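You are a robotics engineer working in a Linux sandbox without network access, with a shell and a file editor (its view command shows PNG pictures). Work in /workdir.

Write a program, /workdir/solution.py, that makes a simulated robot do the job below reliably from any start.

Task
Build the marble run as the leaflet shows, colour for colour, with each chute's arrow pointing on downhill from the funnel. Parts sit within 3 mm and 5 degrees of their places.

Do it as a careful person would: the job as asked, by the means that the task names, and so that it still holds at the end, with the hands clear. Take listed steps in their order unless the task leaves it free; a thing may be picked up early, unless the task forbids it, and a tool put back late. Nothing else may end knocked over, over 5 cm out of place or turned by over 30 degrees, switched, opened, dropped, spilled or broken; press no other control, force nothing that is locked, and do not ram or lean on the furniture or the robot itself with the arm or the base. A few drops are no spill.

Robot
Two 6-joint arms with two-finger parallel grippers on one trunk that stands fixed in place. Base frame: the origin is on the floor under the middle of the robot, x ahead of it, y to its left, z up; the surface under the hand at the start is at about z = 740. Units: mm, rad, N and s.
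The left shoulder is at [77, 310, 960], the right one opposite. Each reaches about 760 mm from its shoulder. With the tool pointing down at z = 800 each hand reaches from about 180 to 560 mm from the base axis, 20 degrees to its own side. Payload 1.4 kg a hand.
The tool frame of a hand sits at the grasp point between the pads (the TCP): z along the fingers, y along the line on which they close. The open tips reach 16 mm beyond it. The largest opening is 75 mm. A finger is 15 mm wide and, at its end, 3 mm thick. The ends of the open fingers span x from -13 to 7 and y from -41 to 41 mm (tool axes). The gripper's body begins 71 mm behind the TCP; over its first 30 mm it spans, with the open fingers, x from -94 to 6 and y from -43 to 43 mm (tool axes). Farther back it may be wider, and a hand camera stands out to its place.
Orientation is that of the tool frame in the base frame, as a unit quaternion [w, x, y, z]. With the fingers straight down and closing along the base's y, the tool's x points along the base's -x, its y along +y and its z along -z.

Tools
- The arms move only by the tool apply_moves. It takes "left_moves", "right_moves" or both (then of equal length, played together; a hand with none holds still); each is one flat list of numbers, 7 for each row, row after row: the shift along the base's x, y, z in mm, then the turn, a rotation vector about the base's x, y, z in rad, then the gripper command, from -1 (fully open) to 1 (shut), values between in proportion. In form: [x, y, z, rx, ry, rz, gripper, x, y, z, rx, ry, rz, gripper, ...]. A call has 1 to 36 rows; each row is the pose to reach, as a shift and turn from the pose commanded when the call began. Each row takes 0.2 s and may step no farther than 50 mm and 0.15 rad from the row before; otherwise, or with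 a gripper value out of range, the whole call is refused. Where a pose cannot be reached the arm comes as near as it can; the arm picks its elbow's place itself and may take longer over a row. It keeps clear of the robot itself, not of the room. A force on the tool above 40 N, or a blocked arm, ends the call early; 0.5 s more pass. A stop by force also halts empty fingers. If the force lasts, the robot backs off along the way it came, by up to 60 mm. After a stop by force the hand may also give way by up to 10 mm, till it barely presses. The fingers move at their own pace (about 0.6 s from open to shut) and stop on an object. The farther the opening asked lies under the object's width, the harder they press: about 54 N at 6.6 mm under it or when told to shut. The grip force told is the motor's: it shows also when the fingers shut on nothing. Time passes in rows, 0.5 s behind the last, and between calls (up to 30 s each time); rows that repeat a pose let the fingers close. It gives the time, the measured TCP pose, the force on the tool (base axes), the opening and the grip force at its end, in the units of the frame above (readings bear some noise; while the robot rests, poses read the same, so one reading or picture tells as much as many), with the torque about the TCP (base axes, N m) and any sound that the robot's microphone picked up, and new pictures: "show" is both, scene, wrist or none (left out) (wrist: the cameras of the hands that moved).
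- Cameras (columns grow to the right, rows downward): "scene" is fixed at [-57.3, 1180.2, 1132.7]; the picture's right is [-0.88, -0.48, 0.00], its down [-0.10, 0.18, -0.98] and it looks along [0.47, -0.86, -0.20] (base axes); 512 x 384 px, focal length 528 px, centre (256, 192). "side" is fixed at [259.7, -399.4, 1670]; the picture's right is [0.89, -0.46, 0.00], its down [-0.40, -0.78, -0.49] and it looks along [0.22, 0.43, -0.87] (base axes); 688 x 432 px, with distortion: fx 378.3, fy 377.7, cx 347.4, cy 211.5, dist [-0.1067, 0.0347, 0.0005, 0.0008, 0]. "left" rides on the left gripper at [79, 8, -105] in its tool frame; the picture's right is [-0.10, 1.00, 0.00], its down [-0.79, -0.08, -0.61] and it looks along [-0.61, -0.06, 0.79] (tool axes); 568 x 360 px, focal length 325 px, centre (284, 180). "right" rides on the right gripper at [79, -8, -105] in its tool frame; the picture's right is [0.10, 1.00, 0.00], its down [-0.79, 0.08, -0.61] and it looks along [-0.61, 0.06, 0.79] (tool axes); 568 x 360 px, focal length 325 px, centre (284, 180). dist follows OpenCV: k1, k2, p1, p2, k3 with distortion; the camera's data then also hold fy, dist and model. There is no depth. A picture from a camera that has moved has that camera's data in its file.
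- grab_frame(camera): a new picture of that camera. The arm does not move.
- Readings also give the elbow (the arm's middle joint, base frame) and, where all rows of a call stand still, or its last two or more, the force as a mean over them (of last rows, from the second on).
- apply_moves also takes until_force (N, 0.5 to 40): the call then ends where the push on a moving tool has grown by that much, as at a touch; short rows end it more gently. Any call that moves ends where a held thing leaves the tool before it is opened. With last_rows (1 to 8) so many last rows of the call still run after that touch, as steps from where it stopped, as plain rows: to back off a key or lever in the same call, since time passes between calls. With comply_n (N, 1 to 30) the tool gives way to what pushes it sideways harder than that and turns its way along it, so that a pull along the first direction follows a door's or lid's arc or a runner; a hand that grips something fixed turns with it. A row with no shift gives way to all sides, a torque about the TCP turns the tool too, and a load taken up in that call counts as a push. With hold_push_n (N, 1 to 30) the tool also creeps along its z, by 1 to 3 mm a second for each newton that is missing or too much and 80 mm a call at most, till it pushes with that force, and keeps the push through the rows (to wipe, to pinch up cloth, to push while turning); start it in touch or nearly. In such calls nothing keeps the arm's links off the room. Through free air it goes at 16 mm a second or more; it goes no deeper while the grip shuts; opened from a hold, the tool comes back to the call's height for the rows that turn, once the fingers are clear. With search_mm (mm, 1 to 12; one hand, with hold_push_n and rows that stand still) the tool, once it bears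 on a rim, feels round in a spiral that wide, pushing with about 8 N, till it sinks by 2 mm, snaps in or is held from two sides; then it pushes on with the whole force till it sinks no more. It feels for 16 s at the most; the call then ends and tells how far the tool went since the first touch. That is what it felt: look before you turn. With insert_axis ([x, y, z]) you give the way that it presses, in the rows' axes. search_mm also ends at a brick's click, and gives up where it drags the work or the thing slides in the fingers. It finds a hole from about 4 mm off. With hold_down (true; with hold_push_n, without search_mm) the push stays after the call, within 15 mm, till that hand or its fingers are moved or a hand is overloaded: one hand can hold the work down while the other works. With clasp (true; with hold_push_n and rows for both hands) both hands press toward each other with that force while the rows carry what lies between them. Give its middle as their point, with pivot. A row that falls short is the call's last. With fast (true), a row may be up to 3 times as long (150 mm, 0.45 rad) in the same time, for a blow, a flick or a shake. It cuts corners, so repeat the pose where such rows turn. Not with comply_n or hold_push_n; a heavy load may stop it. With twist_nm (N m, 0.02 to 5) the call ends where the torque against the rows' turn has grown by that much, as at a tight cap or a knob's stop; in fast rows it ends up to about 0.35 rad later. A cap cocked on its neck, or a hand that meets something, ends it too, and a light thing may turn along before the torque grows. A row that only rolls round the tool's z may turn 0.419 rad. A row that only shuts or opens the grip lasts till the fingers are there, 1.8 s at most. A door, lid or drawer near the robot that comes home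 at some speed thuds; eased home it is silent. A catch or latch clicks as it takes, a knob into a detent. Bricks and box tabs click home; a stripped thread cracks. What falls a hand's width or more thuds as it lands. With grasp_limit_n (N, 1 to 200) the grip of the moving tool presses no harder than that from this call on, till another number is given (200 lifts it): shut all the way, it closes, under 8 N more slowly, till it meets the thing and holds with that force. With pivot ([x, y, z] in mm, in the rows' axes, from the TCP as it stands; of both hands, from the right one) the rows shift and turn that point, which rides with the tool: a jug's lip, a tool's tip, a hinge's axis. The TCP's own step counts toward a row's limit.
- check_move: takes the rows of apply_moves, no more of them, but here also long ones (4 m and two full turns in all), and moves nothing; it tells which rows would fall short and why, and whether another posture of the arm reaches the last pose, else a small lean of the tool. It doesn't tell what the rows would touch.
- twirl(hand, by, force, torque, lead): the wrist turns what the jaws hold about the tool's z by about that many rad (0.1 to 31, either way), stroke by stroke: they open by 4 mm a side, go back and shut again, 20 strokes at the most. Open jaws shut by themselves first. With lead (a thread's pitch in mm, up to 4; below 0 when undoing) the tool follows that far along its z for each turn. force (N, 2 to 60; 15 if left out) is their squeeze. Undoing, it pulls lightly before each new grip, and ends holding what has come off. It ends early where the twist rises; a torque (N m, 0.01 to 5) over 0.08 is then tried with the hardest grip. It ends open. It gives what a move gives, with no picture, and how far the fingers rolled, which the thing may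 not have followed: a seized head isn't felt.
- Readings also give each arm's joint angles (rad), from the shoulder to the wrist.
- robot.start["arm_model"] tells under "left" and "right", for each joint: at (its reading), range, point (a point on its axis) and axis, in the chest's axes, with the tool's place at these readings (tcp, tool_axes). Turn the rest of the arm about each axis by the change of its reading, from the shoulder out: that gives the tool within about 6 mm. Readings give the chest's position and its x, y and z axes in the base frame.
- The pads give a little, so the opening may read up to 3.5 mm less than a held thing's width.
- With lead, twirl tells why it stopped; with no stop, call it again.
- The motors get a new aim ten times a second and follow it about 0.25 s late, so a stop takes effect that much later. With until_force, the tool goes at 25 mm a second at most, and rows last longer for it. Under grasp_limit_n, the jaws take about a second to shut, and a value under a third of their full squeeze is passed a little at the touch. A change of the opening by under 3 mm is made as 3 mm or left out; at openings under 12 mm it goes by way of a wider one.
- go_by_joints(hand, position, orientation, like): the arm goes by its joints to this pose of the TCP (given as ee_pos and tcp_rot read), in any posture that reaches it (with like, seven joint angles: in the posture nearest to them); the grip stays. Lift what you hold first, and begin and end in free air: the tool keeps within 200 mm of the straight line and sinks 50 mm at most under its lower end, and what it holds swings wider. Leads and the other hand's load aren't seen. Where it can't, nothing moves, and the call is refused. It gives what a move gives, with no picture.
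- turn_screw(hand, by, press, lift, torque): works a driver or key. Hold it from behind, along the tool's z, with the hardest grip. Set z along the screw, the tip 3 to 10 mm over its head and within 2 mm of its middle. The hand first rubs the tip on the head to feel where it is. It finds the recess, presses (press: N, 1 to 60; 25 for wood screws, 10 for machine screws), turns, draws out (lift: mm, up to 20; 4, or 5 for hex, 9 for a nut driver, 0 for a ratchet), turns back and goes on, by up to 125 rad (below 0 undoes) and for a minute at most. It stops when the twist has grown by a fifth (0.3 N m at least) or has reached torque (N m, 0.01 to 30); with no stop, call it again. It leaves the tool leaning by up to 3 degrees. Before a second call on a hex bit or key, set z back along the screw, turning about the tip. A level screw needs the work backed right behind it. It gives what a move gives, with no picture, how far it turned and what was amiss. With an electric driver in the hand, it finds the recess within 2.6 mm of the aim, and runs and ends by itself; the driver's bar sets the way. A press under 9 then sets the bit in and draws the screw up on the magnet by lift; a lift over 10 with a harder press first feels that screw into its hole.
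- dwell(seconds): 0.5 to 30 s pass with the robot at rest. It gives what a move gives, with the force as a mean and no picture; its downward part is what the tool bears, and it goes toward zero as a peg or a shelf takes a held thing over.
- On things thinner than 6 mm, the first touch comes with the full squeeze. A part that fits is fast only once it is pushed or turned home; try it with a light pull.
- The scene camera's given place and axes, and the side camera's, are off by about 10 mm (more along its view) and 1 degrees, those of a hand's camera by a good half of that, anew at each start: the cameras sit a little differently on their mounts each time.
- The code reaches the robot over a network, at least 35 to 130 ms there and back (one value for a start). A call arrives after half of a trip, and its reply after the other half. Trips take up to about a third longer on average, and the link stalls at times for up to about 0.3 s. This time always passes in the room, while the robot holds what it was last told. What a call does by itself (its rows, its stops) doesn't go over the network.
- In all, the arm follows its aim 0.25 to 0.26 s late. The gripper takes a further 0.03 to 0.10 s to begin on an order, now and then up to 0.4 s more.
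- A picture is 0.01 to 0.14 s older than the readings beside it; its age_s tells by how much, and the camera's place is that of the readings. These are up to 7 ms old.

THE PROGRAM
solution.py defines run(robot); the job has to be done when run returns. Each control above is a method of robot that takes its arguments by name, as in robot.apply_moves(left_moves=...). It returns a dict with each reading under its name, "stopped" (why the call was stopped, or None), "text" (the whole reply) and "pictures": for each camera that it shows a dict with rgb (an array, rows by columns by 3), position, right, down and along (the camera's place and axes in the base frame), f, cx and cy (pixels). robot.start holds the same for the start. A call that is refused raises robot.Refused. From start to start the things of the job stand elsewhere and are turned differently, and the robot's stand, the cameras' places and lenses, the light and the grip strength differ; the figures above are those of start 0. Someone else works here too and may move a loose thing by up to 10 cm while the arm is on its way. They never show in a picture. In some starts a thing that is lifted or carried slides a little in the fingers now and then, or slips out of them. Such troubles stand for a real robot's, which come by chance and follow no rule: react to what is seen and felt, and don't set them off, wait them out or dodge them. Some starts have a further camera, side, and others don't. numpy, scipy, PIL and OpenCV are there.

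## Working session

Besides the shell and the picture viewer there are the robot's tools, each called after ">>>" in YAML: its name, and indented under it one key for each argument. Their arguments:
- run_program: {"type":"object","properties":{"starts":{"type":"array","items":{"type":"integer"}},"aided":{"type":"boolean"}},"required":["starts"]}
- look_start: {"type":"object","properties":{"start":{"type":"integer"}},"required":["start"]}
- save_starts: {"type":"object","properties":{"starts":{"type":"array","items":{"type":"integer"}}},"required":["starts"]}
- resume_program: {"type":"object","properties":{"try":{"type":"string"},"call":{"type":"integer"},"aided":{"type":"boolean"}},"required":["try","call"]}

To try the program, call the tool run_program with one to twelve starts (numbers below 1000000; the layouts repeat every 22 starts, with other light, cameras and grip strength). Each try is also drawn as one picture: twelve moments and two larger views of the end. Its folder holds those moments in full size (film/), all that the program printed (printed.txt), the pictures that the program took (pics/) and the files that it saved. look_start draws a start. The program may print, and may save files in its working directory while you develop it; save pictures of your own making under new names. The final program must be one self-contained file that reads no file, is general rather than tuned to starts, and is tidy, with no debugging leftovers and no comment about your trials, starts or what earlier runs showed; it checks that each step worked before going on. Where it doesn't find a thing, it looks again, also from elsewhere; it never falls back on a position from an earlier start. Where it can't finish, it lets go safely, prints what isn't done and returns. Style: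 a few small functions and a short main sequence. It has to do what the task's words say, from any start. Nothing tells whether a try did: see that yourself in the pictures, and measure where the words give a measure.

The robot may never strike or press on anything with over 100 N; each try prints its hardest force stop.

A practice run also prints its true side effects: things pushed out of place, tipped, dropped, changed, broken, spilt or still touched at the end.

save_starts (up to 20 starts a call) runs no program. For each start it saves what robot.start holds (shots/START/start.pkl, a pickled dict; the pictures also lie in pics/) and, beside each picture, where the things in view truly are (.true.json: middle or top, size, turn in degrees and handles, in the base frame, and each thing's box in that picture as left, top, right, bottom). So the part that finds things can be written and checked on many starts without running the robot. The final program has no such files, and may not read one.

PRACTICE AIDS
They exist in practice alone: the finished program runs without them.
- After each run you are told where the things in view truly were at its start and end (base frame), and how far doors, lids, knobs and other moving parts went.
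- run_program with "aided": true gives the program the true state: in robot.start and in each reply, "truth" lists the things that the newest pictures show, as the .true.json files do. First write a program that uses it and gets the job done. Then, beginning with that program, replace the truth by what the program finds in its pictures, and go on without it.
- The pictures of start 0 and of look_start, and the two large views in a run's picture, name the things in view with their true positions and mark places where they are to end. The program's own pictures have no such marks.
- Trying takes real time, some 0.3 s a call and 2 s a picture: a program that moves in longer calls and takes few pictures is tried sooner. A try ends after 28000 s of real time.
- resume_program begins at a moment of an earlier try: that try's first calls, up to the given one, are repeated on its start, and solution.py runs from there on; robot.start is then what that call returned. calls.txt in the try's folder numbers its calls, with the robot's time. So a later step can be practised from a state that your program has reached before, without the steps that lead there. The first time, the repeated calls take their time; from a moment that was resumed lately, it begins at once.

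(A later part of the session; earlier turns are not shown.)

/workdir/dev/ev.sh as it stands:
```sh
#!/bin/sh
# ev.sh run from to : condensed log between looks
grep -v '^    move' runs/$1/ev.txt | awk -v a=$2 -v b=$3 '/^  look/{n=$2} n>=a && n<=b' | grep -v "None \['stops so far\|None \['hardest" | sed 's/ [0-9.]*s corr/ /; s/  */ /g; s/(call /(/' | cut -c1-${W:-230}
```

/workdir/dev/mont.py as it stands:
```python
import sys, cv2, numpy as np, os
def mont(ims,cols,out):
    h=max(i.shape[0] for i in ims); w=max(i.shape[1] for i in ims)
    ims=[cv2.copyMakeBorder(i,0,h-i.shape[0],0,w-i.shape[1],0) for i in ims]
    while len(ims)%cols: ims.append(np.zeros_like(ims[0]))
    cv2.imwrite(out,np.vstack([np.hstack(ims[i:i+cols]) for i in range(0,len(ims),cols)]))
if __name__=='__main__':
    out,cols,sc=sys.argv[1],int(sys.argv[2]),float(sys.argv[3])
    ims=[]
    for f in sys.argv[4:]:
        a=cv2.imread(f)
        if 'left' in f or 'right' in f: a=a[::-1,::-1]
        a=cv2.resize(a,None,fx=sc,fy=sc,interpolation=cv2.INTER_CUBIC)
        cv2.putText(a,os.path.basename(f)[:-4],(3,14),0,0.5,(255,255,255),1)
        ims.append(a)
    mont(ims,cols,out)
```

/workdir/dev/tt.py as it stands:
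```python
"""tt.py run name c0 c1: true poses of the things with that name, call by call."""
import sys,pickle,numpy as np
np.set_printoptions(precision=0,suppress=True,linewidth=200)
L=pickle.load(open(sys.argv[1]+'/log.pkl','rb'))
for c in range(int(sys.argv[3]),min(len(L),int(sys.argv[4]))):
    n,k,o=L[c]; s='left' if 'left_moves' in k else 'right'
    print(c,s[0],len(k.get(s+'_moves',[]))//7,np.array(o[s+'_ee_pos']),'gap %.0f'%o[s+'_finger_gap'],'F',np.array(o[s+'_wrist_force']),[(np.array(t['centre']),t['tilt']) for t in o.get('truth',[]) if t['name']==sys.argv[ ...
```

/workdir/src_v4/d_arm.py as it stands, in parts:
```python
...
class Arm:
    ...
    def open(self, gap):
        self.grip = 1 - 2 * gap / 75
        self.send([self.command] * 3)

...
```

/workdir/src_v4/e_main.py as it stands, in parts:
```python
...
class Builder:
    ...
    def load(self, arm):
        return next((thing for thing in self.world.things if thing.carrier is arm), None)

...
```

View /workdir/tmp/m.png

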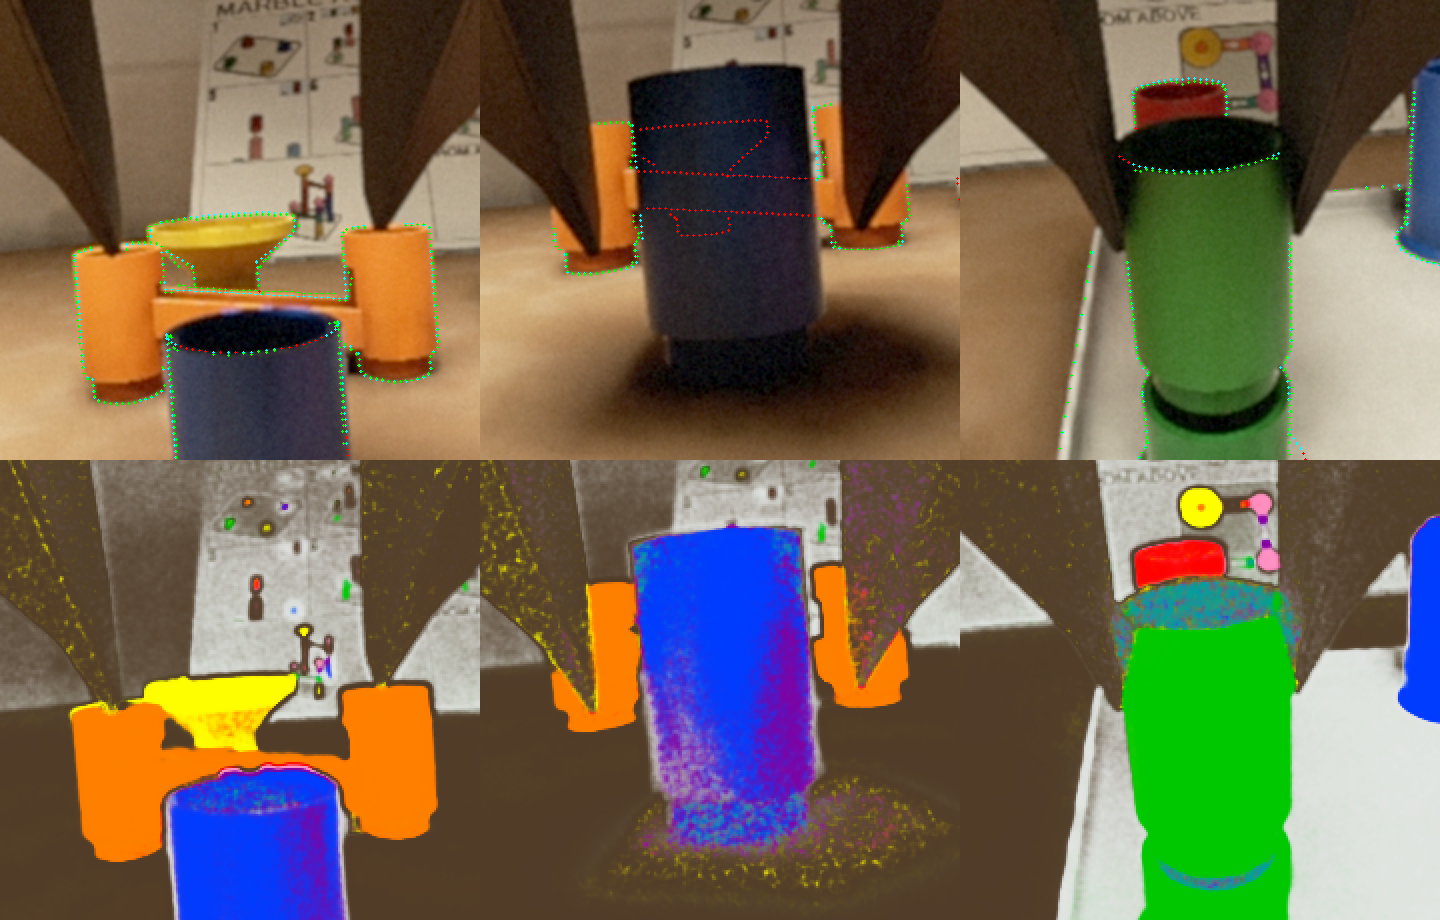

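```bash
cd /workdir && grep -n 'TROUBLE\|PLAN' runs/028_start64/ev.txt | cut -c1-130 | tail -18; W=200 sh dev/ev.sh 028_start64 1 400 | grep -B2 -A1 'TROUBLE\| -[a-z]' | cut -c1-200 | head -60
```

```text
20:PLAN t54 call 21 red column(421,286,740) left cost 9 pitch 31 z 51 to [595.1 103.5 760.6] (('red',), 0) margins 0.67 0.76
75:PLAN t122 call 72 red column(596,104,759) left cost 9 pitch 38 z 51 to [595.6 104.  760.5] (('red',), 0) margins 0.99 0.99
78:TROUBLE the red column is not where it was
79:PLAN t132 call 75 blue column(480,-97,740) left cost 9 pitch 45 z 50 to [599.3  -6.3 760.5] (('blue',), 0) margins 1.05 0.81
109:PLAN t172 call 102 yellow column(462,-312,740) right cost 9 pitch 31 z 39 to [491.6  -9.9 760.2] (('yellow',), 0) margins 0.85
132:PLAN t212 call 123 green column(554,199,740) left cost 9 pitch 31 z 51 to [488.2  95.9 760.5] (('green',), 0) margins 1.26 1.2
169:PLAN t264 call 157 blue column(490,223,740) left cost 10 pitch 45 z 38 to [601.7  -8.2 808.3] (('blue',), 1) margins 0.75 0.76
192:PLAN t297 call 178 red column(508,366,739) left cost 10 pitch 38 z 51 to [597.5 100.8 808.3] (('red',), 1) margins 0.95 0.91
229:PLAN t348 call 213 teal chute(628,-158,739) right cost 11 pitch 36 z 53 to [ 520. -330.  740.] None margins 0.66 0.93
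251:PLAN t389 call 233 teal chute(519,-329,740) right cost 12 pitch 27 z 53 to [489.3  42.3 808.3] (('yellow', 'green'), 1) margin
287:TROUBLE no part can be brought to its place
288:TROUBLE no part can be brought to its place
300:PLAN t480 call 282 red column(705,-119,739) right cost 13 pitch 62 z 47 to [596.8 101.9 856.4] (('red',), 2) margins 0.59 0.68
305:TROUBLE a part is not where it was
318:PLAN t529 call 302 red column(705,-120,739) right cost 14 pitch 62 z 47 to [596.7 102.  856.4] (('red',), 2) margins 0.49 0.65
323:TROUBLE the red column is not where it was
336:PLAN t578 call 322 red column(706,-119,739) right cost 14 pitch 62 z 47 to [596.7 102.2 856.4] (('red',), 2) margins 0.43 0.67
341:TROUBLE the red column is not where it was
 look 5 (16) r [ 2.9 -4.6 -2.8] 0.2deg +orange chute(619,253,739) +pink turret(702,-241,739)
PLAN t40 call 16 red column(439,227,739) left cost 9 pitch 31 z 51 to [595.5 103.5 760.5] (('red',), 0) margins 0.78 0.77
 look 6 (20) l [-1.2 2.8 -2. ] 0.4deg +red column(421,286,740) -red column(439,227,739)
TROUBLE the red column is not where it was
PLAN t54 call 21 red column(421,286,740) left cost 9 pitch 31 z 51 to [595.1 103.5 760.6] (('red',), 0) margins 0.67 0.76
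--
PLAN t122 call 72 red column(596,104,759) left cost 9 pitch 38 z 51 to [595.6 104. 760.5] (('red',), 0) margins 0.99 0.99
 look 24 (75) l [ 1.7 0.8 -1.3] 0.2deg ~red column(596,104,759)>red column(596,103,759) ?orange chute a5807 v0.12 f0.83 s0.50
TROUBLE the red column is not where it was
PLAN t132 call 75 blue column(480,-97,740) left cost 9 pitch 45 z 50 to [599.3 -6.3 760.5] (('blue',), 0) margins 1.05 0.81
--
 look 92 (267) r [-0.3 0.4 -0.1] 0.1deg ~teal chute(489,41,808)>teal chute(489,40,807)
 CARRIED teal chute(489,40,807) seated [-0.2 -0. -0.9]
TROUBLE no part can be brought to its place
TROUBLE no part can be brought to its place
 look 93 (274) l [-1.1 -0.9 1.5] 0.6deg ?red column a930 v0.75 f0.58 s0.53
--
 look 97 (285) r [-3. -5. -4.2] 0.6deg ?red column a9341 v0.62 f0.74 s0.48
 look 98 (287) r [-2.6 -3.7 -1.8] 0.3deg ?red column a11600 v0.76 f0.72 s0.30
TROUBLE a part is not where it was
 look 99 (294) l [ 0.2 2. -3.3] 0.4deg ?red column a926 v0.75 f0.62 s0.50
--
PLAN t529 call 302 red column(705,-120,739) right cost 14 pitch 62 z 47 to [596.7 102. 856.4] (('red',), 2) margins 0.49 0.65
 look 103 (305) r [-3.2 -5.3 -0.7] 0.5deg
 look 104 (307) r [-0.1 -0.6 -1.3] 0.1deg -red column(706,-119,739)
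TROUBLE the red column is not where it was
 look 105 (314) l [ 0.2 2.5 -3.4] 0.4deg ?orange chute a3736 v0.56 f0.82 s0.56 ?red column a928 v0.75 f0.57 s0.50
--
PLAN t578 call 322 red column(706,-119,739) right cost 14 pitch 62 z 47 to [596.7 102.2 856.4] (('red',), 2) margins 0.43 0.67
 look 109 (325) r [-2.6 -5.2 -0.6] 0.4deg
 look 110 (327) r [-0.1 -0.5 -1.1] 0.1deg -red column(706,-119,739)
TROUBLE the red column is not where it was
Traceback (most recent call last):
```

```bash
cd /workdir && grep -n 'TROUBLE\|PLAN\|! call' runs/028_start62/ev.txt | grep -v "None \['stops so far\|None \['hardest" | cut -c1-170
```

```text
12:PLAN t38 call 14 red column(435,174,739) left cost 10 pitch 45 z 38 to [657.9  66.3 760.3] (('red',), 0) margins 0.54 0.63
16:TROUBLE the red column is not where it was
26:PLAN t77 call 28 red column(452,261,740) left cost 10 pitch 45 z 38 to [656.6  67.9 760.4] (('red',), 0) margins 0.55 0.65
54:PLAN t125 call 54 blue column(434,-155,740) left cost 12 pitch 58 z 48 to [664.7 -43.  760.5] (('blue',), 0) margins 1.03 0.46
85:PLAN t170 call 83 yellow column(505,-375,740) right cost 10 pitch 45 z 38 to [554.4 -48.5 760.7] (('yellow',), 0) margins 0.82 0.63
114:PLAN t219 call 110 green column(555,162,739) left cost 9 pitch 31 z 51 to [547.8  59.4 760.9] (('green',), 0) margins 1.21 0.98
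139:PLAN t260 call 133 blue column(556,313,740) left cost 12 pitch 59 z 47 to [664.4 -42.6 808.2] (('blue',), 1) margins 0.71 0.49
204:TROUBLE the blue column does not go down
205:PLAN t339 call 192 blue column(663,-43,828) left cost 11 pitch 60 z 47 to [ 490. -150.  740.] None margins 0.50 1.02
213:PLAN t353 call 199 blue column(489,-152,740) left cost 12 pitch 59 z 47 to [661.9 -41.9 808.4] (('blue',), 1) margins 1.02 0.53
287:TROUBLE the blue column does not go down
288:PLAN t434 call 267 blue column(664,-42,830) left cost 11 pitch 60 z 49 to [ 490. -150.  740.] None margins 0.49 1.02
306:PLAN t488 call 289 blue column(487,-149,740) left cost 13 pitch 59 z 47 to [665.6 -43.5 808.3] (('blue',), 1) margins 1.03 0.47
327:PLAN t525 call 308 red column(410,62,740) left cost 10 pitch 48 z 37 to [657.9  67.2 808.6] (('red',), 1) margins 0.61 0.69
354:PLAN t568 call 333 yellow column(555,-49,760) left cost -18 pitch 45 z 50 to [505.5 -39.5 760.6] None margins 0.94 1.23
369:PLAN t592 call 348 teal chute(611,-183,739) right cost 12 pitch 54 z 57 to [460. 180. 740.] None margins 0.62 0.57
389:PLAN t633 call 366 teal chute(459,181,739) left cost 12 pitch 27 z 53 to [519.1  11.7 808.7] (('yellow', 'green'), 1) margins 0.49 0.71
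417:PLAN t682 call 391 red column(687,-138,739) right cost 17 pitch 64 z 56 to [ 490. -150.  740.] None margins 0.36 0.50
436:PLAN t720 call 409 red column(492,-148,740) left cost 10 pitch 48 z 37 to [632.1  58.  856.3] (('red',), 2) margins 0.91 0.78
457:PLAN t761 call 428 purple chute(540,-246,739) right cost 11 pitch 45 z 52 to [567.7 -46.7 856.5] (('blue', 'yellow'), 2) margins 0.76 0.59
495:PLAN t816 call 463 orange chute(626,211,740) left cost 11 pitch 54 z 57 to [627.9   2.5 904.8] (('red', 'blue'), 3) margins 1.11 0.84
535:PLAN t873 call 500 pink turret(509,244,739) left cost 19 pitch 56 z 32 to [622.6 -51.5 952.4] (('blue',), 4) margins 0.65 0.38
546:TROUBLE there is no room for the hand at the pink turret
547:PLAN t905 call 511 pink turret(647,-79,924) left cost 13 pitch 56 z 32 to [550.   0. 740.] None margins 0.00 1.00
551:   ! call 516 stopped in row 1 (left hand): the arm was blocked (hand on something outside); the commanded pose is now the measured one ['stops so far: 1', 'stopped i
553:TROUBLE stopped in row 1 (left hand): the arm was blocked (hand on something outside); the commanded pose is now the measured one
554:PLAN t924 call 517 pink turret(605,-21,858 tilt17) left cost 12 pitch 56 z 32 to [610.  30. 740.] None margins 0.81 1.02
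```

```bash
cd /workdir && sed -n '139,204p' runs/028_start62/ev.txt | sed 's/ [0-9.]*s corr/ /; s/  */ /g; s/(call /(/; s/?white base[^s]*s0\.[0-9]*//' | cut -c1-150; sed -n '530,553p' runs/028_start62/ev.txt | sed 's/ [0-9.]*s corr/ /; s/  */ /g; s/(call /(/' | cut -c1-330; grep errors runs/028_start6[1234]/ev.txt
```

```text
PLAN t260 call 133 blue column(556,313,740) left cost 12 pitch 59 z 47 to [664.4 -42.6 808.2] (('blue',), 1) margins 0.71 0.49
 move 25 rows [ 8.8 250.5 -12.6] err [-0.2 0.4 0. ] bend 1.96
 look 47 (136) l [-0.4 -2.3 1.2] 0.3deg
 move 6 rows [ 1.4 3.3 -40.2] err [-0.9 0.3 -1.1] bend 1.96
 look 48 (138) l [-0.2 0.4 -1.2] 0.1deg
 homed 1.5 [ 0.8 -0.8 0.9]
 move 4 rows [-0. 0. 18.] err [-0.2 -0.3 -1.4] bend 1.96
 look 49 (141) l [ 0.2 0.3 -0.4] 0.1deg held s0.96 chg 1.0mm 0.2deg viserr [-0. -0.9 -1. ]
 picked gap 34.0
 move 29 rows [ 106.5 -357.6 84.2] err [ 0.2 -0.3 -0.2] bend 0.64
 look 50 (143) l [ 3.1 1.5 -1.5] 0.2deg held s0.99 chg 2.4mm 0.2deg viserr [ 1.2 2.7 -0.5]
 move 3 rows [ -1. -2.2 -13.6] err [-0.5 -0.3 -2.2] bend 0.66
 look 51 (145) l [ 2. -1.4 -0. ] 0.2deg held s1.00 chg 0.3mm 0.3deg viserr [ 2.5 5.5 -0.6]
 move 2 rows [-2.1 1.7 -2.9] err [0.3 1.5 0.3] bend 0.66
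 move 2 rows [-0.2 -0.7 -0. ] err [0.4 1. 0.2] bend 0.65
 move 2 rows [-0.2 -0.6 -0. ] err [ 0.3 -0.1 0.3] bend 0.65
 look 52 (149) l [-0.7 -1.9 -0.7] 0.3deg held s0.99 chg 0.2mm 0.1deg viserr [ 2.6 5.9 -0.5]
 move 2 rows [0.2 0.8 0. ] err [-0. 0. 0.1] bend 0.65
 look 53 (151) l [ 0.5 -0.5 0.1] 0.1deg held s1.00 chg 0.0mm 0.0deg viserr [ 3.5 7.1 -0.2]
 move 2 rows [-0.9 0.8 -1.2] err [-0.9 0.7 -1.3] bend 0.65
 move 2 rows [ 0.9 -0.6 1.2] err [ 0.5 -0.5 2.1] bend 0.65
 look 54 (154) l [ 0.5 -0.2 -0.1] 0.0deg held s1.00 chg 0.0mm 0.0deg viserr [ 4.4 7.6 -0.7]
 move 2 rows [-1.1 0.7 -1.4] err [-1.2 0.7 -1. ] bend 0.65
 move 2 rows [ 1.2 -0.8 1.5] err [ 0.4 -0.4 0.8] bend 0.64
 homed 0.7 [-0.2 0.4 0.1 -0.4 0.4 0. ]
 move 3 rows [-0.8 0.5 -6.3] err [0.2 0. 2.4] bend 0.64
 move 3 rows [-0.8 1. -9.9] err [ 4.3 -2.8 9.7] bend 0.66
 look 55 (159) l [ 0. -0.4 0.9] 0.1deg held s1.00 chg 0.0mm 0.0deg viserr [ 4.2 7.3 -1.2]
 move 3 rows [ 0. -0. 16.] err [-0.6 0.7 -2.5] bend 0.63
 move 3 rows [-4.6 2.8 -5.3] err [-0.5 0.2 -1. ] bend 0.75
 look 56 (162) l [ 0.6 0.1 -1.7] 0.2deg held s0.97 chg 0.0mm 0.2deg viserr [ 4.6 8.6 -0.9]
 homed 0.8 [-0.7 -0.4 0.1 -0.3 0. 0. ]
 move 3 rows [-1. 0.6 -8.2] err [0.5 0.2 1.4] bend 0.75
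 move 3 rows [ 0.8 -1.6 -8.9] err [ 2.8 -1.6 9.2] bend 0.74
 look 57 (165) l [0.4 0.3 1.5] 0.1deg held s1.00 chg 0.1mm 0.1deg viserr [ 4.9 8.4 -1. ]
 move 3 rows [ 0. -0. 16.] err [ 0.2 1.2 -2.2] bend 0.70
 move 2 rows [-1.1 -1.1 -5.9] err [1. 0.6 1.9] bend 0.72
 look 58 (168) l [-0.3 -0.4 -0.9] 0.1deg ?blue column a3000 v0.21 f0.93 s0.50 held s0.96 chg 0.5mm 0.1deg viserr [ 4.8 9.5 -0.8]
 homed 1.0 [-0.9 -0.2 0.2 -0.3 0. 0. ]
 move 5 rows [ -1.5 0.9 -12.1] err [ 0.2 -0.2 2.3] bend 0.72
 move 3 rows [-1.9 0.5 -9.9] err [ 4.6 -3. 9.5] bend 0.74
 look 59 (171) l [0.4 0.6 1.4] 0.2deg held s0.98 chg 0.6mm 0.1deg viserr [ 5. 9.2 -0.7]
 move 3 rows [-0. -0. 16.] err [ 0.1 0.6 -2.2] bend 0.71
 move 2 rows [-6.6 2.6 -6. ] err [ 0.4 -1. 1.3] bend 0.77
 look 60 (174) l [ 0.6 1. -2.2] 0.2deg held s0.96 chg 0.1mm 0.1deg viserr [ 4.6 9.5 -1.1]
 move 2 rows [-1.5 0.5 -1.8] err [ 0.3 1.4 -1.2] bend 0.77
 move 2 rows [-0.2 -0.7 0. ] err [0.2 0.6 0.5] bend 0.76
 move 2 rows [-0.1 -0.5 0. ] err [ 0.3 -0.1 0.6] bend 0.76
 look 61 (178) l [-0.8 -1.1 0.8] 0.1deg held s0.96 chg 0.0mm 0.0deg viserr [ 4.7 9.2 -1.3]
 move 2 rows [1.1 0. 1.3] err [-0.3 0.4 -0.5] bend 0.76
 look 62 (180) l [-0. -0.4 0.4] 0.1deg held s0.97 chg 0.1mm 0.0deg viserr [ 4.6 9.3 -1.1]
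 homed 0.4 [ 0.1 0.4 0. -0.1 0.1 0. ]
 move 4 rows [-1.2 0.8 -9.9] err [ 0.7 -0.4 2.2] bend 0.76
 move 3 rows [ 2.4 -1.4 -9.8] err [ 2.8 -1.9 9.6] bend 0.74
 look 63 (183) l [-0.1 0.1 1.3] 0.1deg held s1.00 chg 0.0mm 0.1deg viserr [ 4.5 9. -0.5]
 move 3 rows [ 0. 0. 16.] err [-0.4 0.3 -0. ] bend 0.71
 move 2 rows [ 1.7 -0.9 -8.5] err [-0.6 0.2 -2.8] bend 0.70
 look 64 (186) l [-0.3 0.2 -0.5] 0.0deg held s1.00 chg 0.0mm 0.0deg viserr [ 4.3 8. -1.1]
 move 2 rows [ 0.9 -0.3 1.1] err [-0.2 -0.1 0.5] bend 0.70
 look 65 (188) l [-0.1 0.1 -0.5] 0.0deg held s0.98 chg 0.1mm 0.0deg viserr [ 4.5 7.7 -0.9]
 homed 0.2 [ 0.2 -0.1 -0.1 -0. 0.1 0. ]
 move 4 rows [-1.1 0.7 -9. ] err [ 0.6 -0.8 2.1] bend 0.70
 move 3 rows [-2.7 2.1 -9.6] err [ 2.7 -1.4 7.9] bend 0.74
 look 66 (191) l [-0.5 0.3 -0.8] 0.1deg held s0.97 chg 0.2mm 0.1deg viserr [ 3.5 7.3 -0.4]
 move 3 rows [ 0. 0. 16.] err [-0.3 0. -1.5] bend 0.72
TROUBLE the blue column does not go down
 move 3 rows [ -1.1 0.1 -10.4] err [ 1.6 -1.2 1.3] bend 0.98
 look 171 (497) l [0.5 0.5 0.2] 0.1deg held s0.96 chg 1.1mm 0.8deg viserr [0.9 1. 0. ]
 look 172 (499) l [-0.6 -0.1 0.2] 0.3deg ~orange chute(627,3,904)>orange chute(627,2,904)
 move 4 rows [-0. 0. 19.3] err [-0.2 0.7 0.9] bend 0.91
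 CARRIED orange chute(627,2,904) seated [-0.1 1.1 -0.2]
PLAN t873 call 500 pink turret(509,244,739) left cost 19 pitch 56 z 32 to [622.6 -51.5 952.4] (('blue',), 4) margins 0.65 0.38
 move 23 rows [-124.1 185. -176.5] err [-1.6 0.7 -1.4] bend 2.13
 look 173 (503) l [1.1 0.9 2. ] 0.3deg ?white base a8341 v0.44 f0.72 s0.45
 move 6 rows [ 0.3 -3.3 -33.6] err [-0.4 -0.9 0.2] bend 2.13
 look 174 (505) l [-0.3 1.7 -1.4] 0.3deg ?white base a6555 v0.53 f0.64 s0.27
 homed 1.4 [ 0.9 -1.1 0.1]
 move 3 rows [ 0. 0. 18.] err [1.7 0.3 1.6] bend 2.13
 look 175 (508) l [ 0.3 -0.1 0.6] 0.1deg -blue column(621,-53,760) -orange chute(626,1,904) -purple chute(567,-48,856) -blue column(621,-53,808) ~white base(571,6,740)>white base(688,-104,739) ~green column(521,65,759)>green column(621,-63,759) ~teal chute(516,10,807)>teal chute(634,-117,807) ~yellow column(512,-43,760)>yellow c
 picked gap 41.9
 move 59 rows [ 138.2 -318.5 164.2] err [ 0.4 -1.8 1. ] bend 0.14
 look 176 (511) l [ 0. -0. 0.] 0.0deg -red column(728,-37,856) ?teal chute a2154 v0.04 f0.00 s0.00 held s0.93 chg 0.9mm 0.3deg viserr [-114.2 -112.5 1.6]
TROUBLE there is no room for the hand at the pink turret
PLAN t905 call 511 pink turret(647,-79,924) left cost 13 pitch 56 z 32 to [550. 0. 740.] None margins 0.00 1.00
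 move 51 rows [ -97.7 79.2 -162.5] err [ 38.7 -10.4 67.5] bend 1.54
 look 177 (514) l [14.2 4.7 10.1] 0.3deg -green column(621,-63,759) -red column(728,-37,808) -pink turret(668,-308,739) -red column(728,-37,760) ~teal chute(634,-117,807)>teal chute(631,-114,807) ~yellow column(647,-170,759)>yellow column(644,-167,759) ?white base a402 v0.00 f0.47 s0.07 ?teal chute a11670 v0.86 f0.87 s0.04 ?yell
 move 10 rows [-53.5 5.6 -77.6] err [ 43.1 -16.8 84.8] bend 1.59
 ! call 516 stopped in row 1 (left hand): the arm was blocked (hand on something outside); the commanded pose is now the measured one ['stops so far: 1', 'stopped in row 1 (left hand): the arm was blocked (hand on something outside); the commanded pose is now the measured one']
 ! call 517 None ['stops so far: 1']
TROUBLE stopped in row 1 (left hand): the arm was blocked (hand on something outside); the commanded pose is now the measured one
runs/028_start61/ev.txt:errors [16.8 -8.7 -2.6 -0.  -0.   0.   4.1  1.6 -3.5] [14.4 -2.1 -0.3  0.1 -0.2 -0.1  3.3  0.6  1.8] 15
runs/028_start62/ev.txt:errors [  4.8 -10.6   0.3  -0.2   0.1  -0.    0.3   1.9  -1.2] [-25.2  -2.7   0.2  -0.2  -0.6  -0.5  -5.    0.9  -0.9] 15
runs/028_start62/ev.txt:errors [  2.3 -11.4   3.8  -0.3  -0.4   1.   -0.2   2.   -0.3] [-25.   -3.7   7.9  -0.6  -0.1   0.3  -6.1   1.2   0.1] 15
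runs/028_start62/ev.txt:errors [10.1 -8.9  0.9  0.  -0.2  0.7  0.6  1.5 -0.6] [-21.6  -2.    7.4  -0.7  -0.2   0.5  -6.3   1.1   0.2] 11
runs/028_start63/ev.txt:errors [-9.  -2.9 -1.   0.1 -0.3 -0.2 -1.2  0.7  1.1] [12.2 -0.2  0.  -0.2 -0.1 -0.1  3.7  1.  -1.8] 14
runs/028_start63/ev.txt:errors [-7.9 -4.6  4.4 -0.2 -0.1  0.2 -1.5  1.   1.1] [14.7  0.9 -0.4 -0.9 -0.4  0.5  3.3  1.2 -1.2] 15
runs/028_start64/ev.txt:errors [ 3.2  4.5 -1.2 -0.1 -0.2 -0.3 -0.  -1.3  4.5] [-11.3   5.3  -1.9  -0.2  -0.6  -0.3  -0.   -1.    0. ] 13
runs/028_start64/ev.txt:errors [ 3.2  3.2  3.  -0.2 -0.6  0.8 -0.4 -1.2  5.4] [-5.3  3.4  2.8 -0.8 -0.4  0.2 -0.4 -0.6  1.4] 15
runs/028_start64/ev.txt:errors [ 2.7  2.3  2.7 -0.2 -0.5  0.7 -0.3 -1.1  5.3] [-10.7   5.4   6.8  -1.2   0.5  -0.2  -1.   -0.6   1.8] 15
runs/028_start64/ev.txt:errors [ 3.5  2.5  2.3 -0.1 -0.4  0.5 -0.2 -1.2  5.3] [-12.3   7.9   8.7  -1.4   0.8  -0.2  -1.2  -0.7   2.1] 15
```

```bash
cd /workdir && export OPENBLAS_NUM_THREADS=1; R=runs/028_start62; python dev/mont.py tmp/m2.png 3 0.9 $R/v050.jpg $R/v051.jpg $R/v060.jpg $R/v174.jpg runs/028_start64/v097.jpg runs/028_start64/v104.jpg; python dev/tt.py $R "marble run base" 140 192 | awk 'NR%3==0' | head -12
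```

```text
142 l 29 [661. -34. 891.] gap 34 F [ 3. -1.  2.] 
145 l 1 [659. -37. 875.] gap 34 F [-2.  1.  2.] [(array([605.,  15., 755.]), 0)]
148 l 2 [658. -34. 873.] gap 34 F [ 4. -3.  0.] 
151 l 1 [658. -33. 873.] gap 34 F [-2.  1. -1.] [(array([605.,  15., 755.]), 0)]
154 l 1 [657. -33. 874.] gap 34 F [-1.  0. -0.] [(array([605.,  15., 755.]), 0)]
157 l 3 [656. -32. 869.] gap 34 F [-6.  3.  2.] 
160 l 4 [659. -33. 883.] gap 34 F [-0. -1. -2.] 
163 l 3 [653. -30. 869.] gap 34 F [-8.  4.  2.] 
166 l 3 [657. -31. 883.] gap 34 F [10. -6. -4.] 
169 l 5 [656. -31. 870.] gap 34 F [-2.  2.  2.] 
172 l 4 [658. -33. 883.] gap 34 F [-0.  0. -3.] 
175 l 2 [651. -30. 875.] gap 34 F [-2.  2. -1.] 
```

View /workdir/tmp/m2.png

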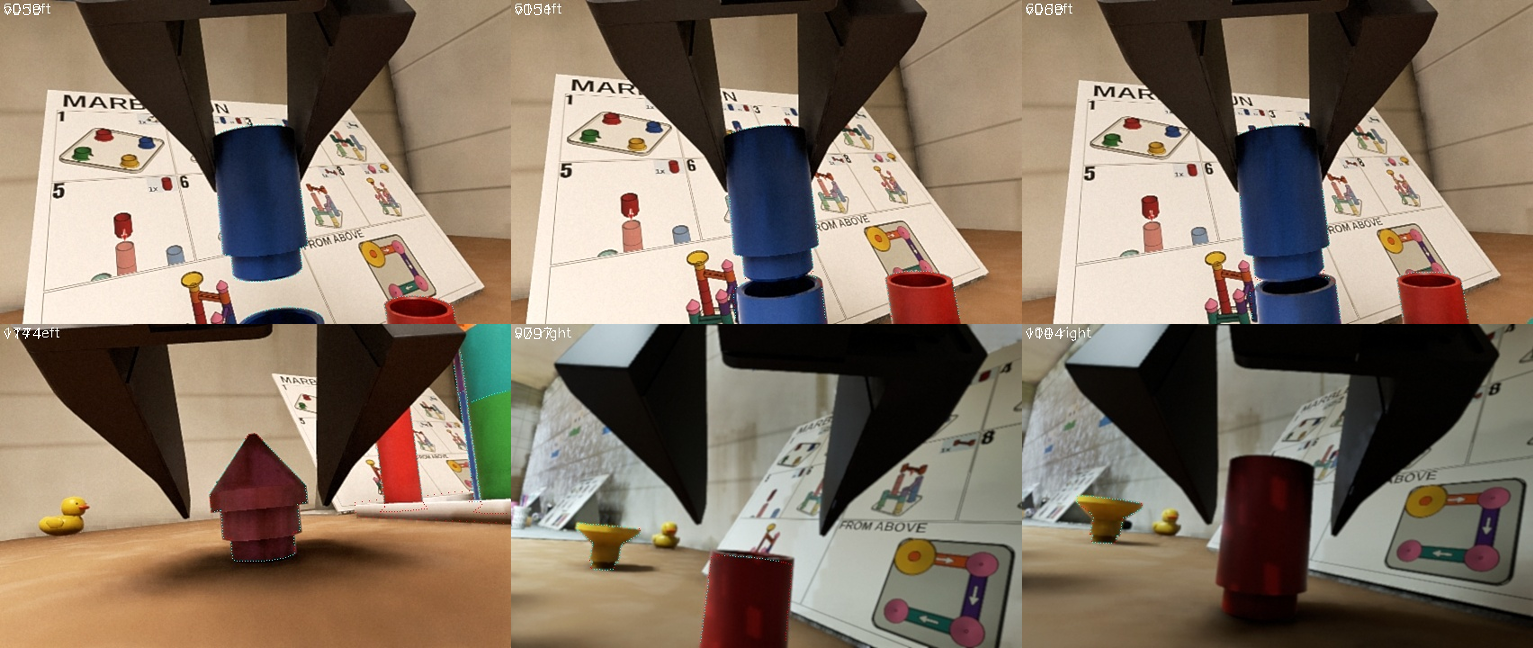

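```bash
cd /workdir && export OPENBLAS_NUM_THREADS=1; cat dev/tr.py; python - <<'E'
import pickle,numpy as np
L=pickle.load(open('runs/028_start62/log.pkl','rb'))
for c in range(141,310):
    T=L[c][2].get('truth') or []
    B=[t for t in T if t['name']=='blue column']
    if len(B)==2 and 'pictures' in L[c][2] and L[c][1].get('show') and abs(B[0]['centre'][0]-B[1]['centre'][0])<30:
        B.sort(key=lambda t:t['centre'][2]); d=np.subtract(B[1]['centre'],B[0]['centre']); u=np.array([600,-340])/np.hypot(600,340)
        print(c,B[0]['centre'],B[0]['tilt'],d,'range %.1f side %.1f'%(d[:2]@u,d[0]*-u[1]+d[1]*u[0]),B[1]['tilt'])
E
```

```text
"""tr.py run name socket calls...: true place of a part against a socket of the base."""
import sys,pickle,numpy as np
np.set_printoptions(precision=1,suppress=True,linewidth=200)
L=pickle.load(open(sys.argv[1]+'/log.pkl','rb')); name=sys.argv[2]; S={"red": (-55, 55), "blue": (55, 55), "yellow": (55, -55), "green": (-55, -55)}[sys.argv[3]]
for c in range(int(sys.argv[4]),int(sys.argv[5])):
    n,k,o=L[c]
    if not o.get('pictures'): continue
    T=o.get('truth',[]); b=[t for t in T if 'base' in t['name']]
    if not b: print(c,'no base'); continue
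    b=b[0]; y=np.radians(b['yaw']); R=np.array([[np.cos(y),-np.sin(y)],[np.sin(y),np.cos(y)]]); s=np.r_[b['centre'][:2]+R@S,740+49]
    u=min([t for t in T if t['name']==name],key=lambda t:np.linalg.norm(t['centre']-s),default=None)
    print(c,'base',b['centre'],b['yaw'],u and (np.array(u['centre'])-s,u['tilt']),o['left_wrist_force'],o['right_wrist_force'])
print(u)
143 [663.0, -36.0, 789.0] 0 [-1.  3. 79.] range -2.3 side 2.1 1
145 [663.0, -36.0, 789.0] 0 [-3.  0. 63.] range -2.6 side -1.5 1
149 [663.0, -36.0, 789.0] 0 [-6.  1. 60.] range -5.7 side -2.1 2
151 [663.0, -36.0, 789.0] 0 [-6.  2. 60.] range -6.2 side -1.2 2
154 [663.0, -36.0, 789.0] 0 [-6.  3. 61.] range -6.7 side -0.3 2
159 [663.0, -36.0, 789.0] 0 [-3.  1. 58.] range -3.1 side -0.6 1
162 [663.0, -36.0, 789.0] 0 [-9.  5. 63.] range -10.3 side -0.1 0
165 [663.0, -36.0, 789.0] 0 [-5.  3. 58.] range -5.8 side 0.1 0
168 [663.0, -36.0, 789.0] 0 [-6.  3. 67.] range -6.7 side -0.3 0
171 [663.0, -36.0, 789.0] 0 [-4.  2. 58.] range -4.5 side -0.2 1
174 [662.0, -36.0, 789.0] 0 [-9.  5. 65.] range -10.3 side -0.1 0
178 [662.0, -36.0, 789.0] 0 [-11.   5.  64.] range -12.0 side -1.1 1
180 [662.0, -36.0, 789.0] 0 [-10.   5.  65.] range -11.2 side -0.6 0
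183 [663.0, -36.0, 789.0] 0 [-6.  2. 58.] range -6.2 side -1.2 1
186 [663.0, -36.0, 789.0] 0 [-5.  2. 63.] range -5.3 side -0.7 0
188 [663.0, -36.0, 789.0] 0 [-4.  2. 64.] range -4.5 side -0.2 0
191 [661.0, -35.0, 790.0] 5 [-3.  1. 53.] range -3.1 side -0.6 0
209 [663.0, -36.0, 789.0] 0 [-7.  2. 80.] range -7.1 side -1.7 0
211 [663.0, -36.0, 789.0] 0 [-5.  4. 65.] range -6.3 side 1.0 0
216 [663.0, -36.0, 789.0] 0 [-9.  7. 62.] range -11.3 side 1.7 2
221 [663.0, -36.0, 789.0] 0 [-9.  6. 63.] range -10.8 side 0.8 2
224 [663.0, -36.0, 789.0] 0 [-6.  4. 58.] range -7.2 side 0.5 1
227 [663.0, -36.0, 789.0] 0 [-10.   7.  64.] range -12.2 side 1.2 0
232 [663.0, -36.0, 789.0] 0 [-13.   5.  62.] range -13.8 side -2.1 2
237 [663.0, -36.0, 789.0] 0 [-10.   6.  66.] range -11.7 side 0.3 0
240 [663.0, -36.0, 789.0] 0 [-12.   7.  64.] range -13.9 side 0.2 1
243 [663.0, -36.0, 789.0] 0 [-9.  6. 58.] range -10.8 side 0.8 1
246 [663.0, -36.0, 789.0] 0 [-9.  6. 66.] range -10.8 side 0.8 0
249 [663.0, -36.0, 789.0] 0 [-8.  5. 58.] range -9.4 side 0.4 0
252 [662.0, -36.0, 789.0] 0 [-11.   7.  65.] range -13.0 side 0.7 0
255 [662.0, -36.0, 789.0] 0 [-14.   7.  63.] range -15.6 side -0.8 1
257 [662.0, -36.0, 789.0] 0 [-12.   7.  65.] range -13.9 side 0.2 1
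260 [663.0, -36.0, 789.0] 0 [-8.  4. 58.] range -8.9 side -0.5 1
263 [663.0, -36.0, 789.0] 0 [-6.  3. 66.] range -6.7 side -0.3 0
266 [663.0, -36.0, 789.0] 0 [-5.  2. 58.] range -5.3 side -0.7 1
300 [663.0, -36.0, 789.0] 0 [-3. -3. 80.] range -1.1 side -4.1 0
302 [663.0, -36.0, 789.0] 0 [-3.  2. 58.] range -3.6 side 0.3 1
305 [662.0, -35.0, 789.0] 1 [ 0.  1. 49.] range -0.5 side 0.9 1
307 [662.0, -36.0, 789.0] 0 [ 0.  0. 48.] range 0.0 side 0.0 0
```

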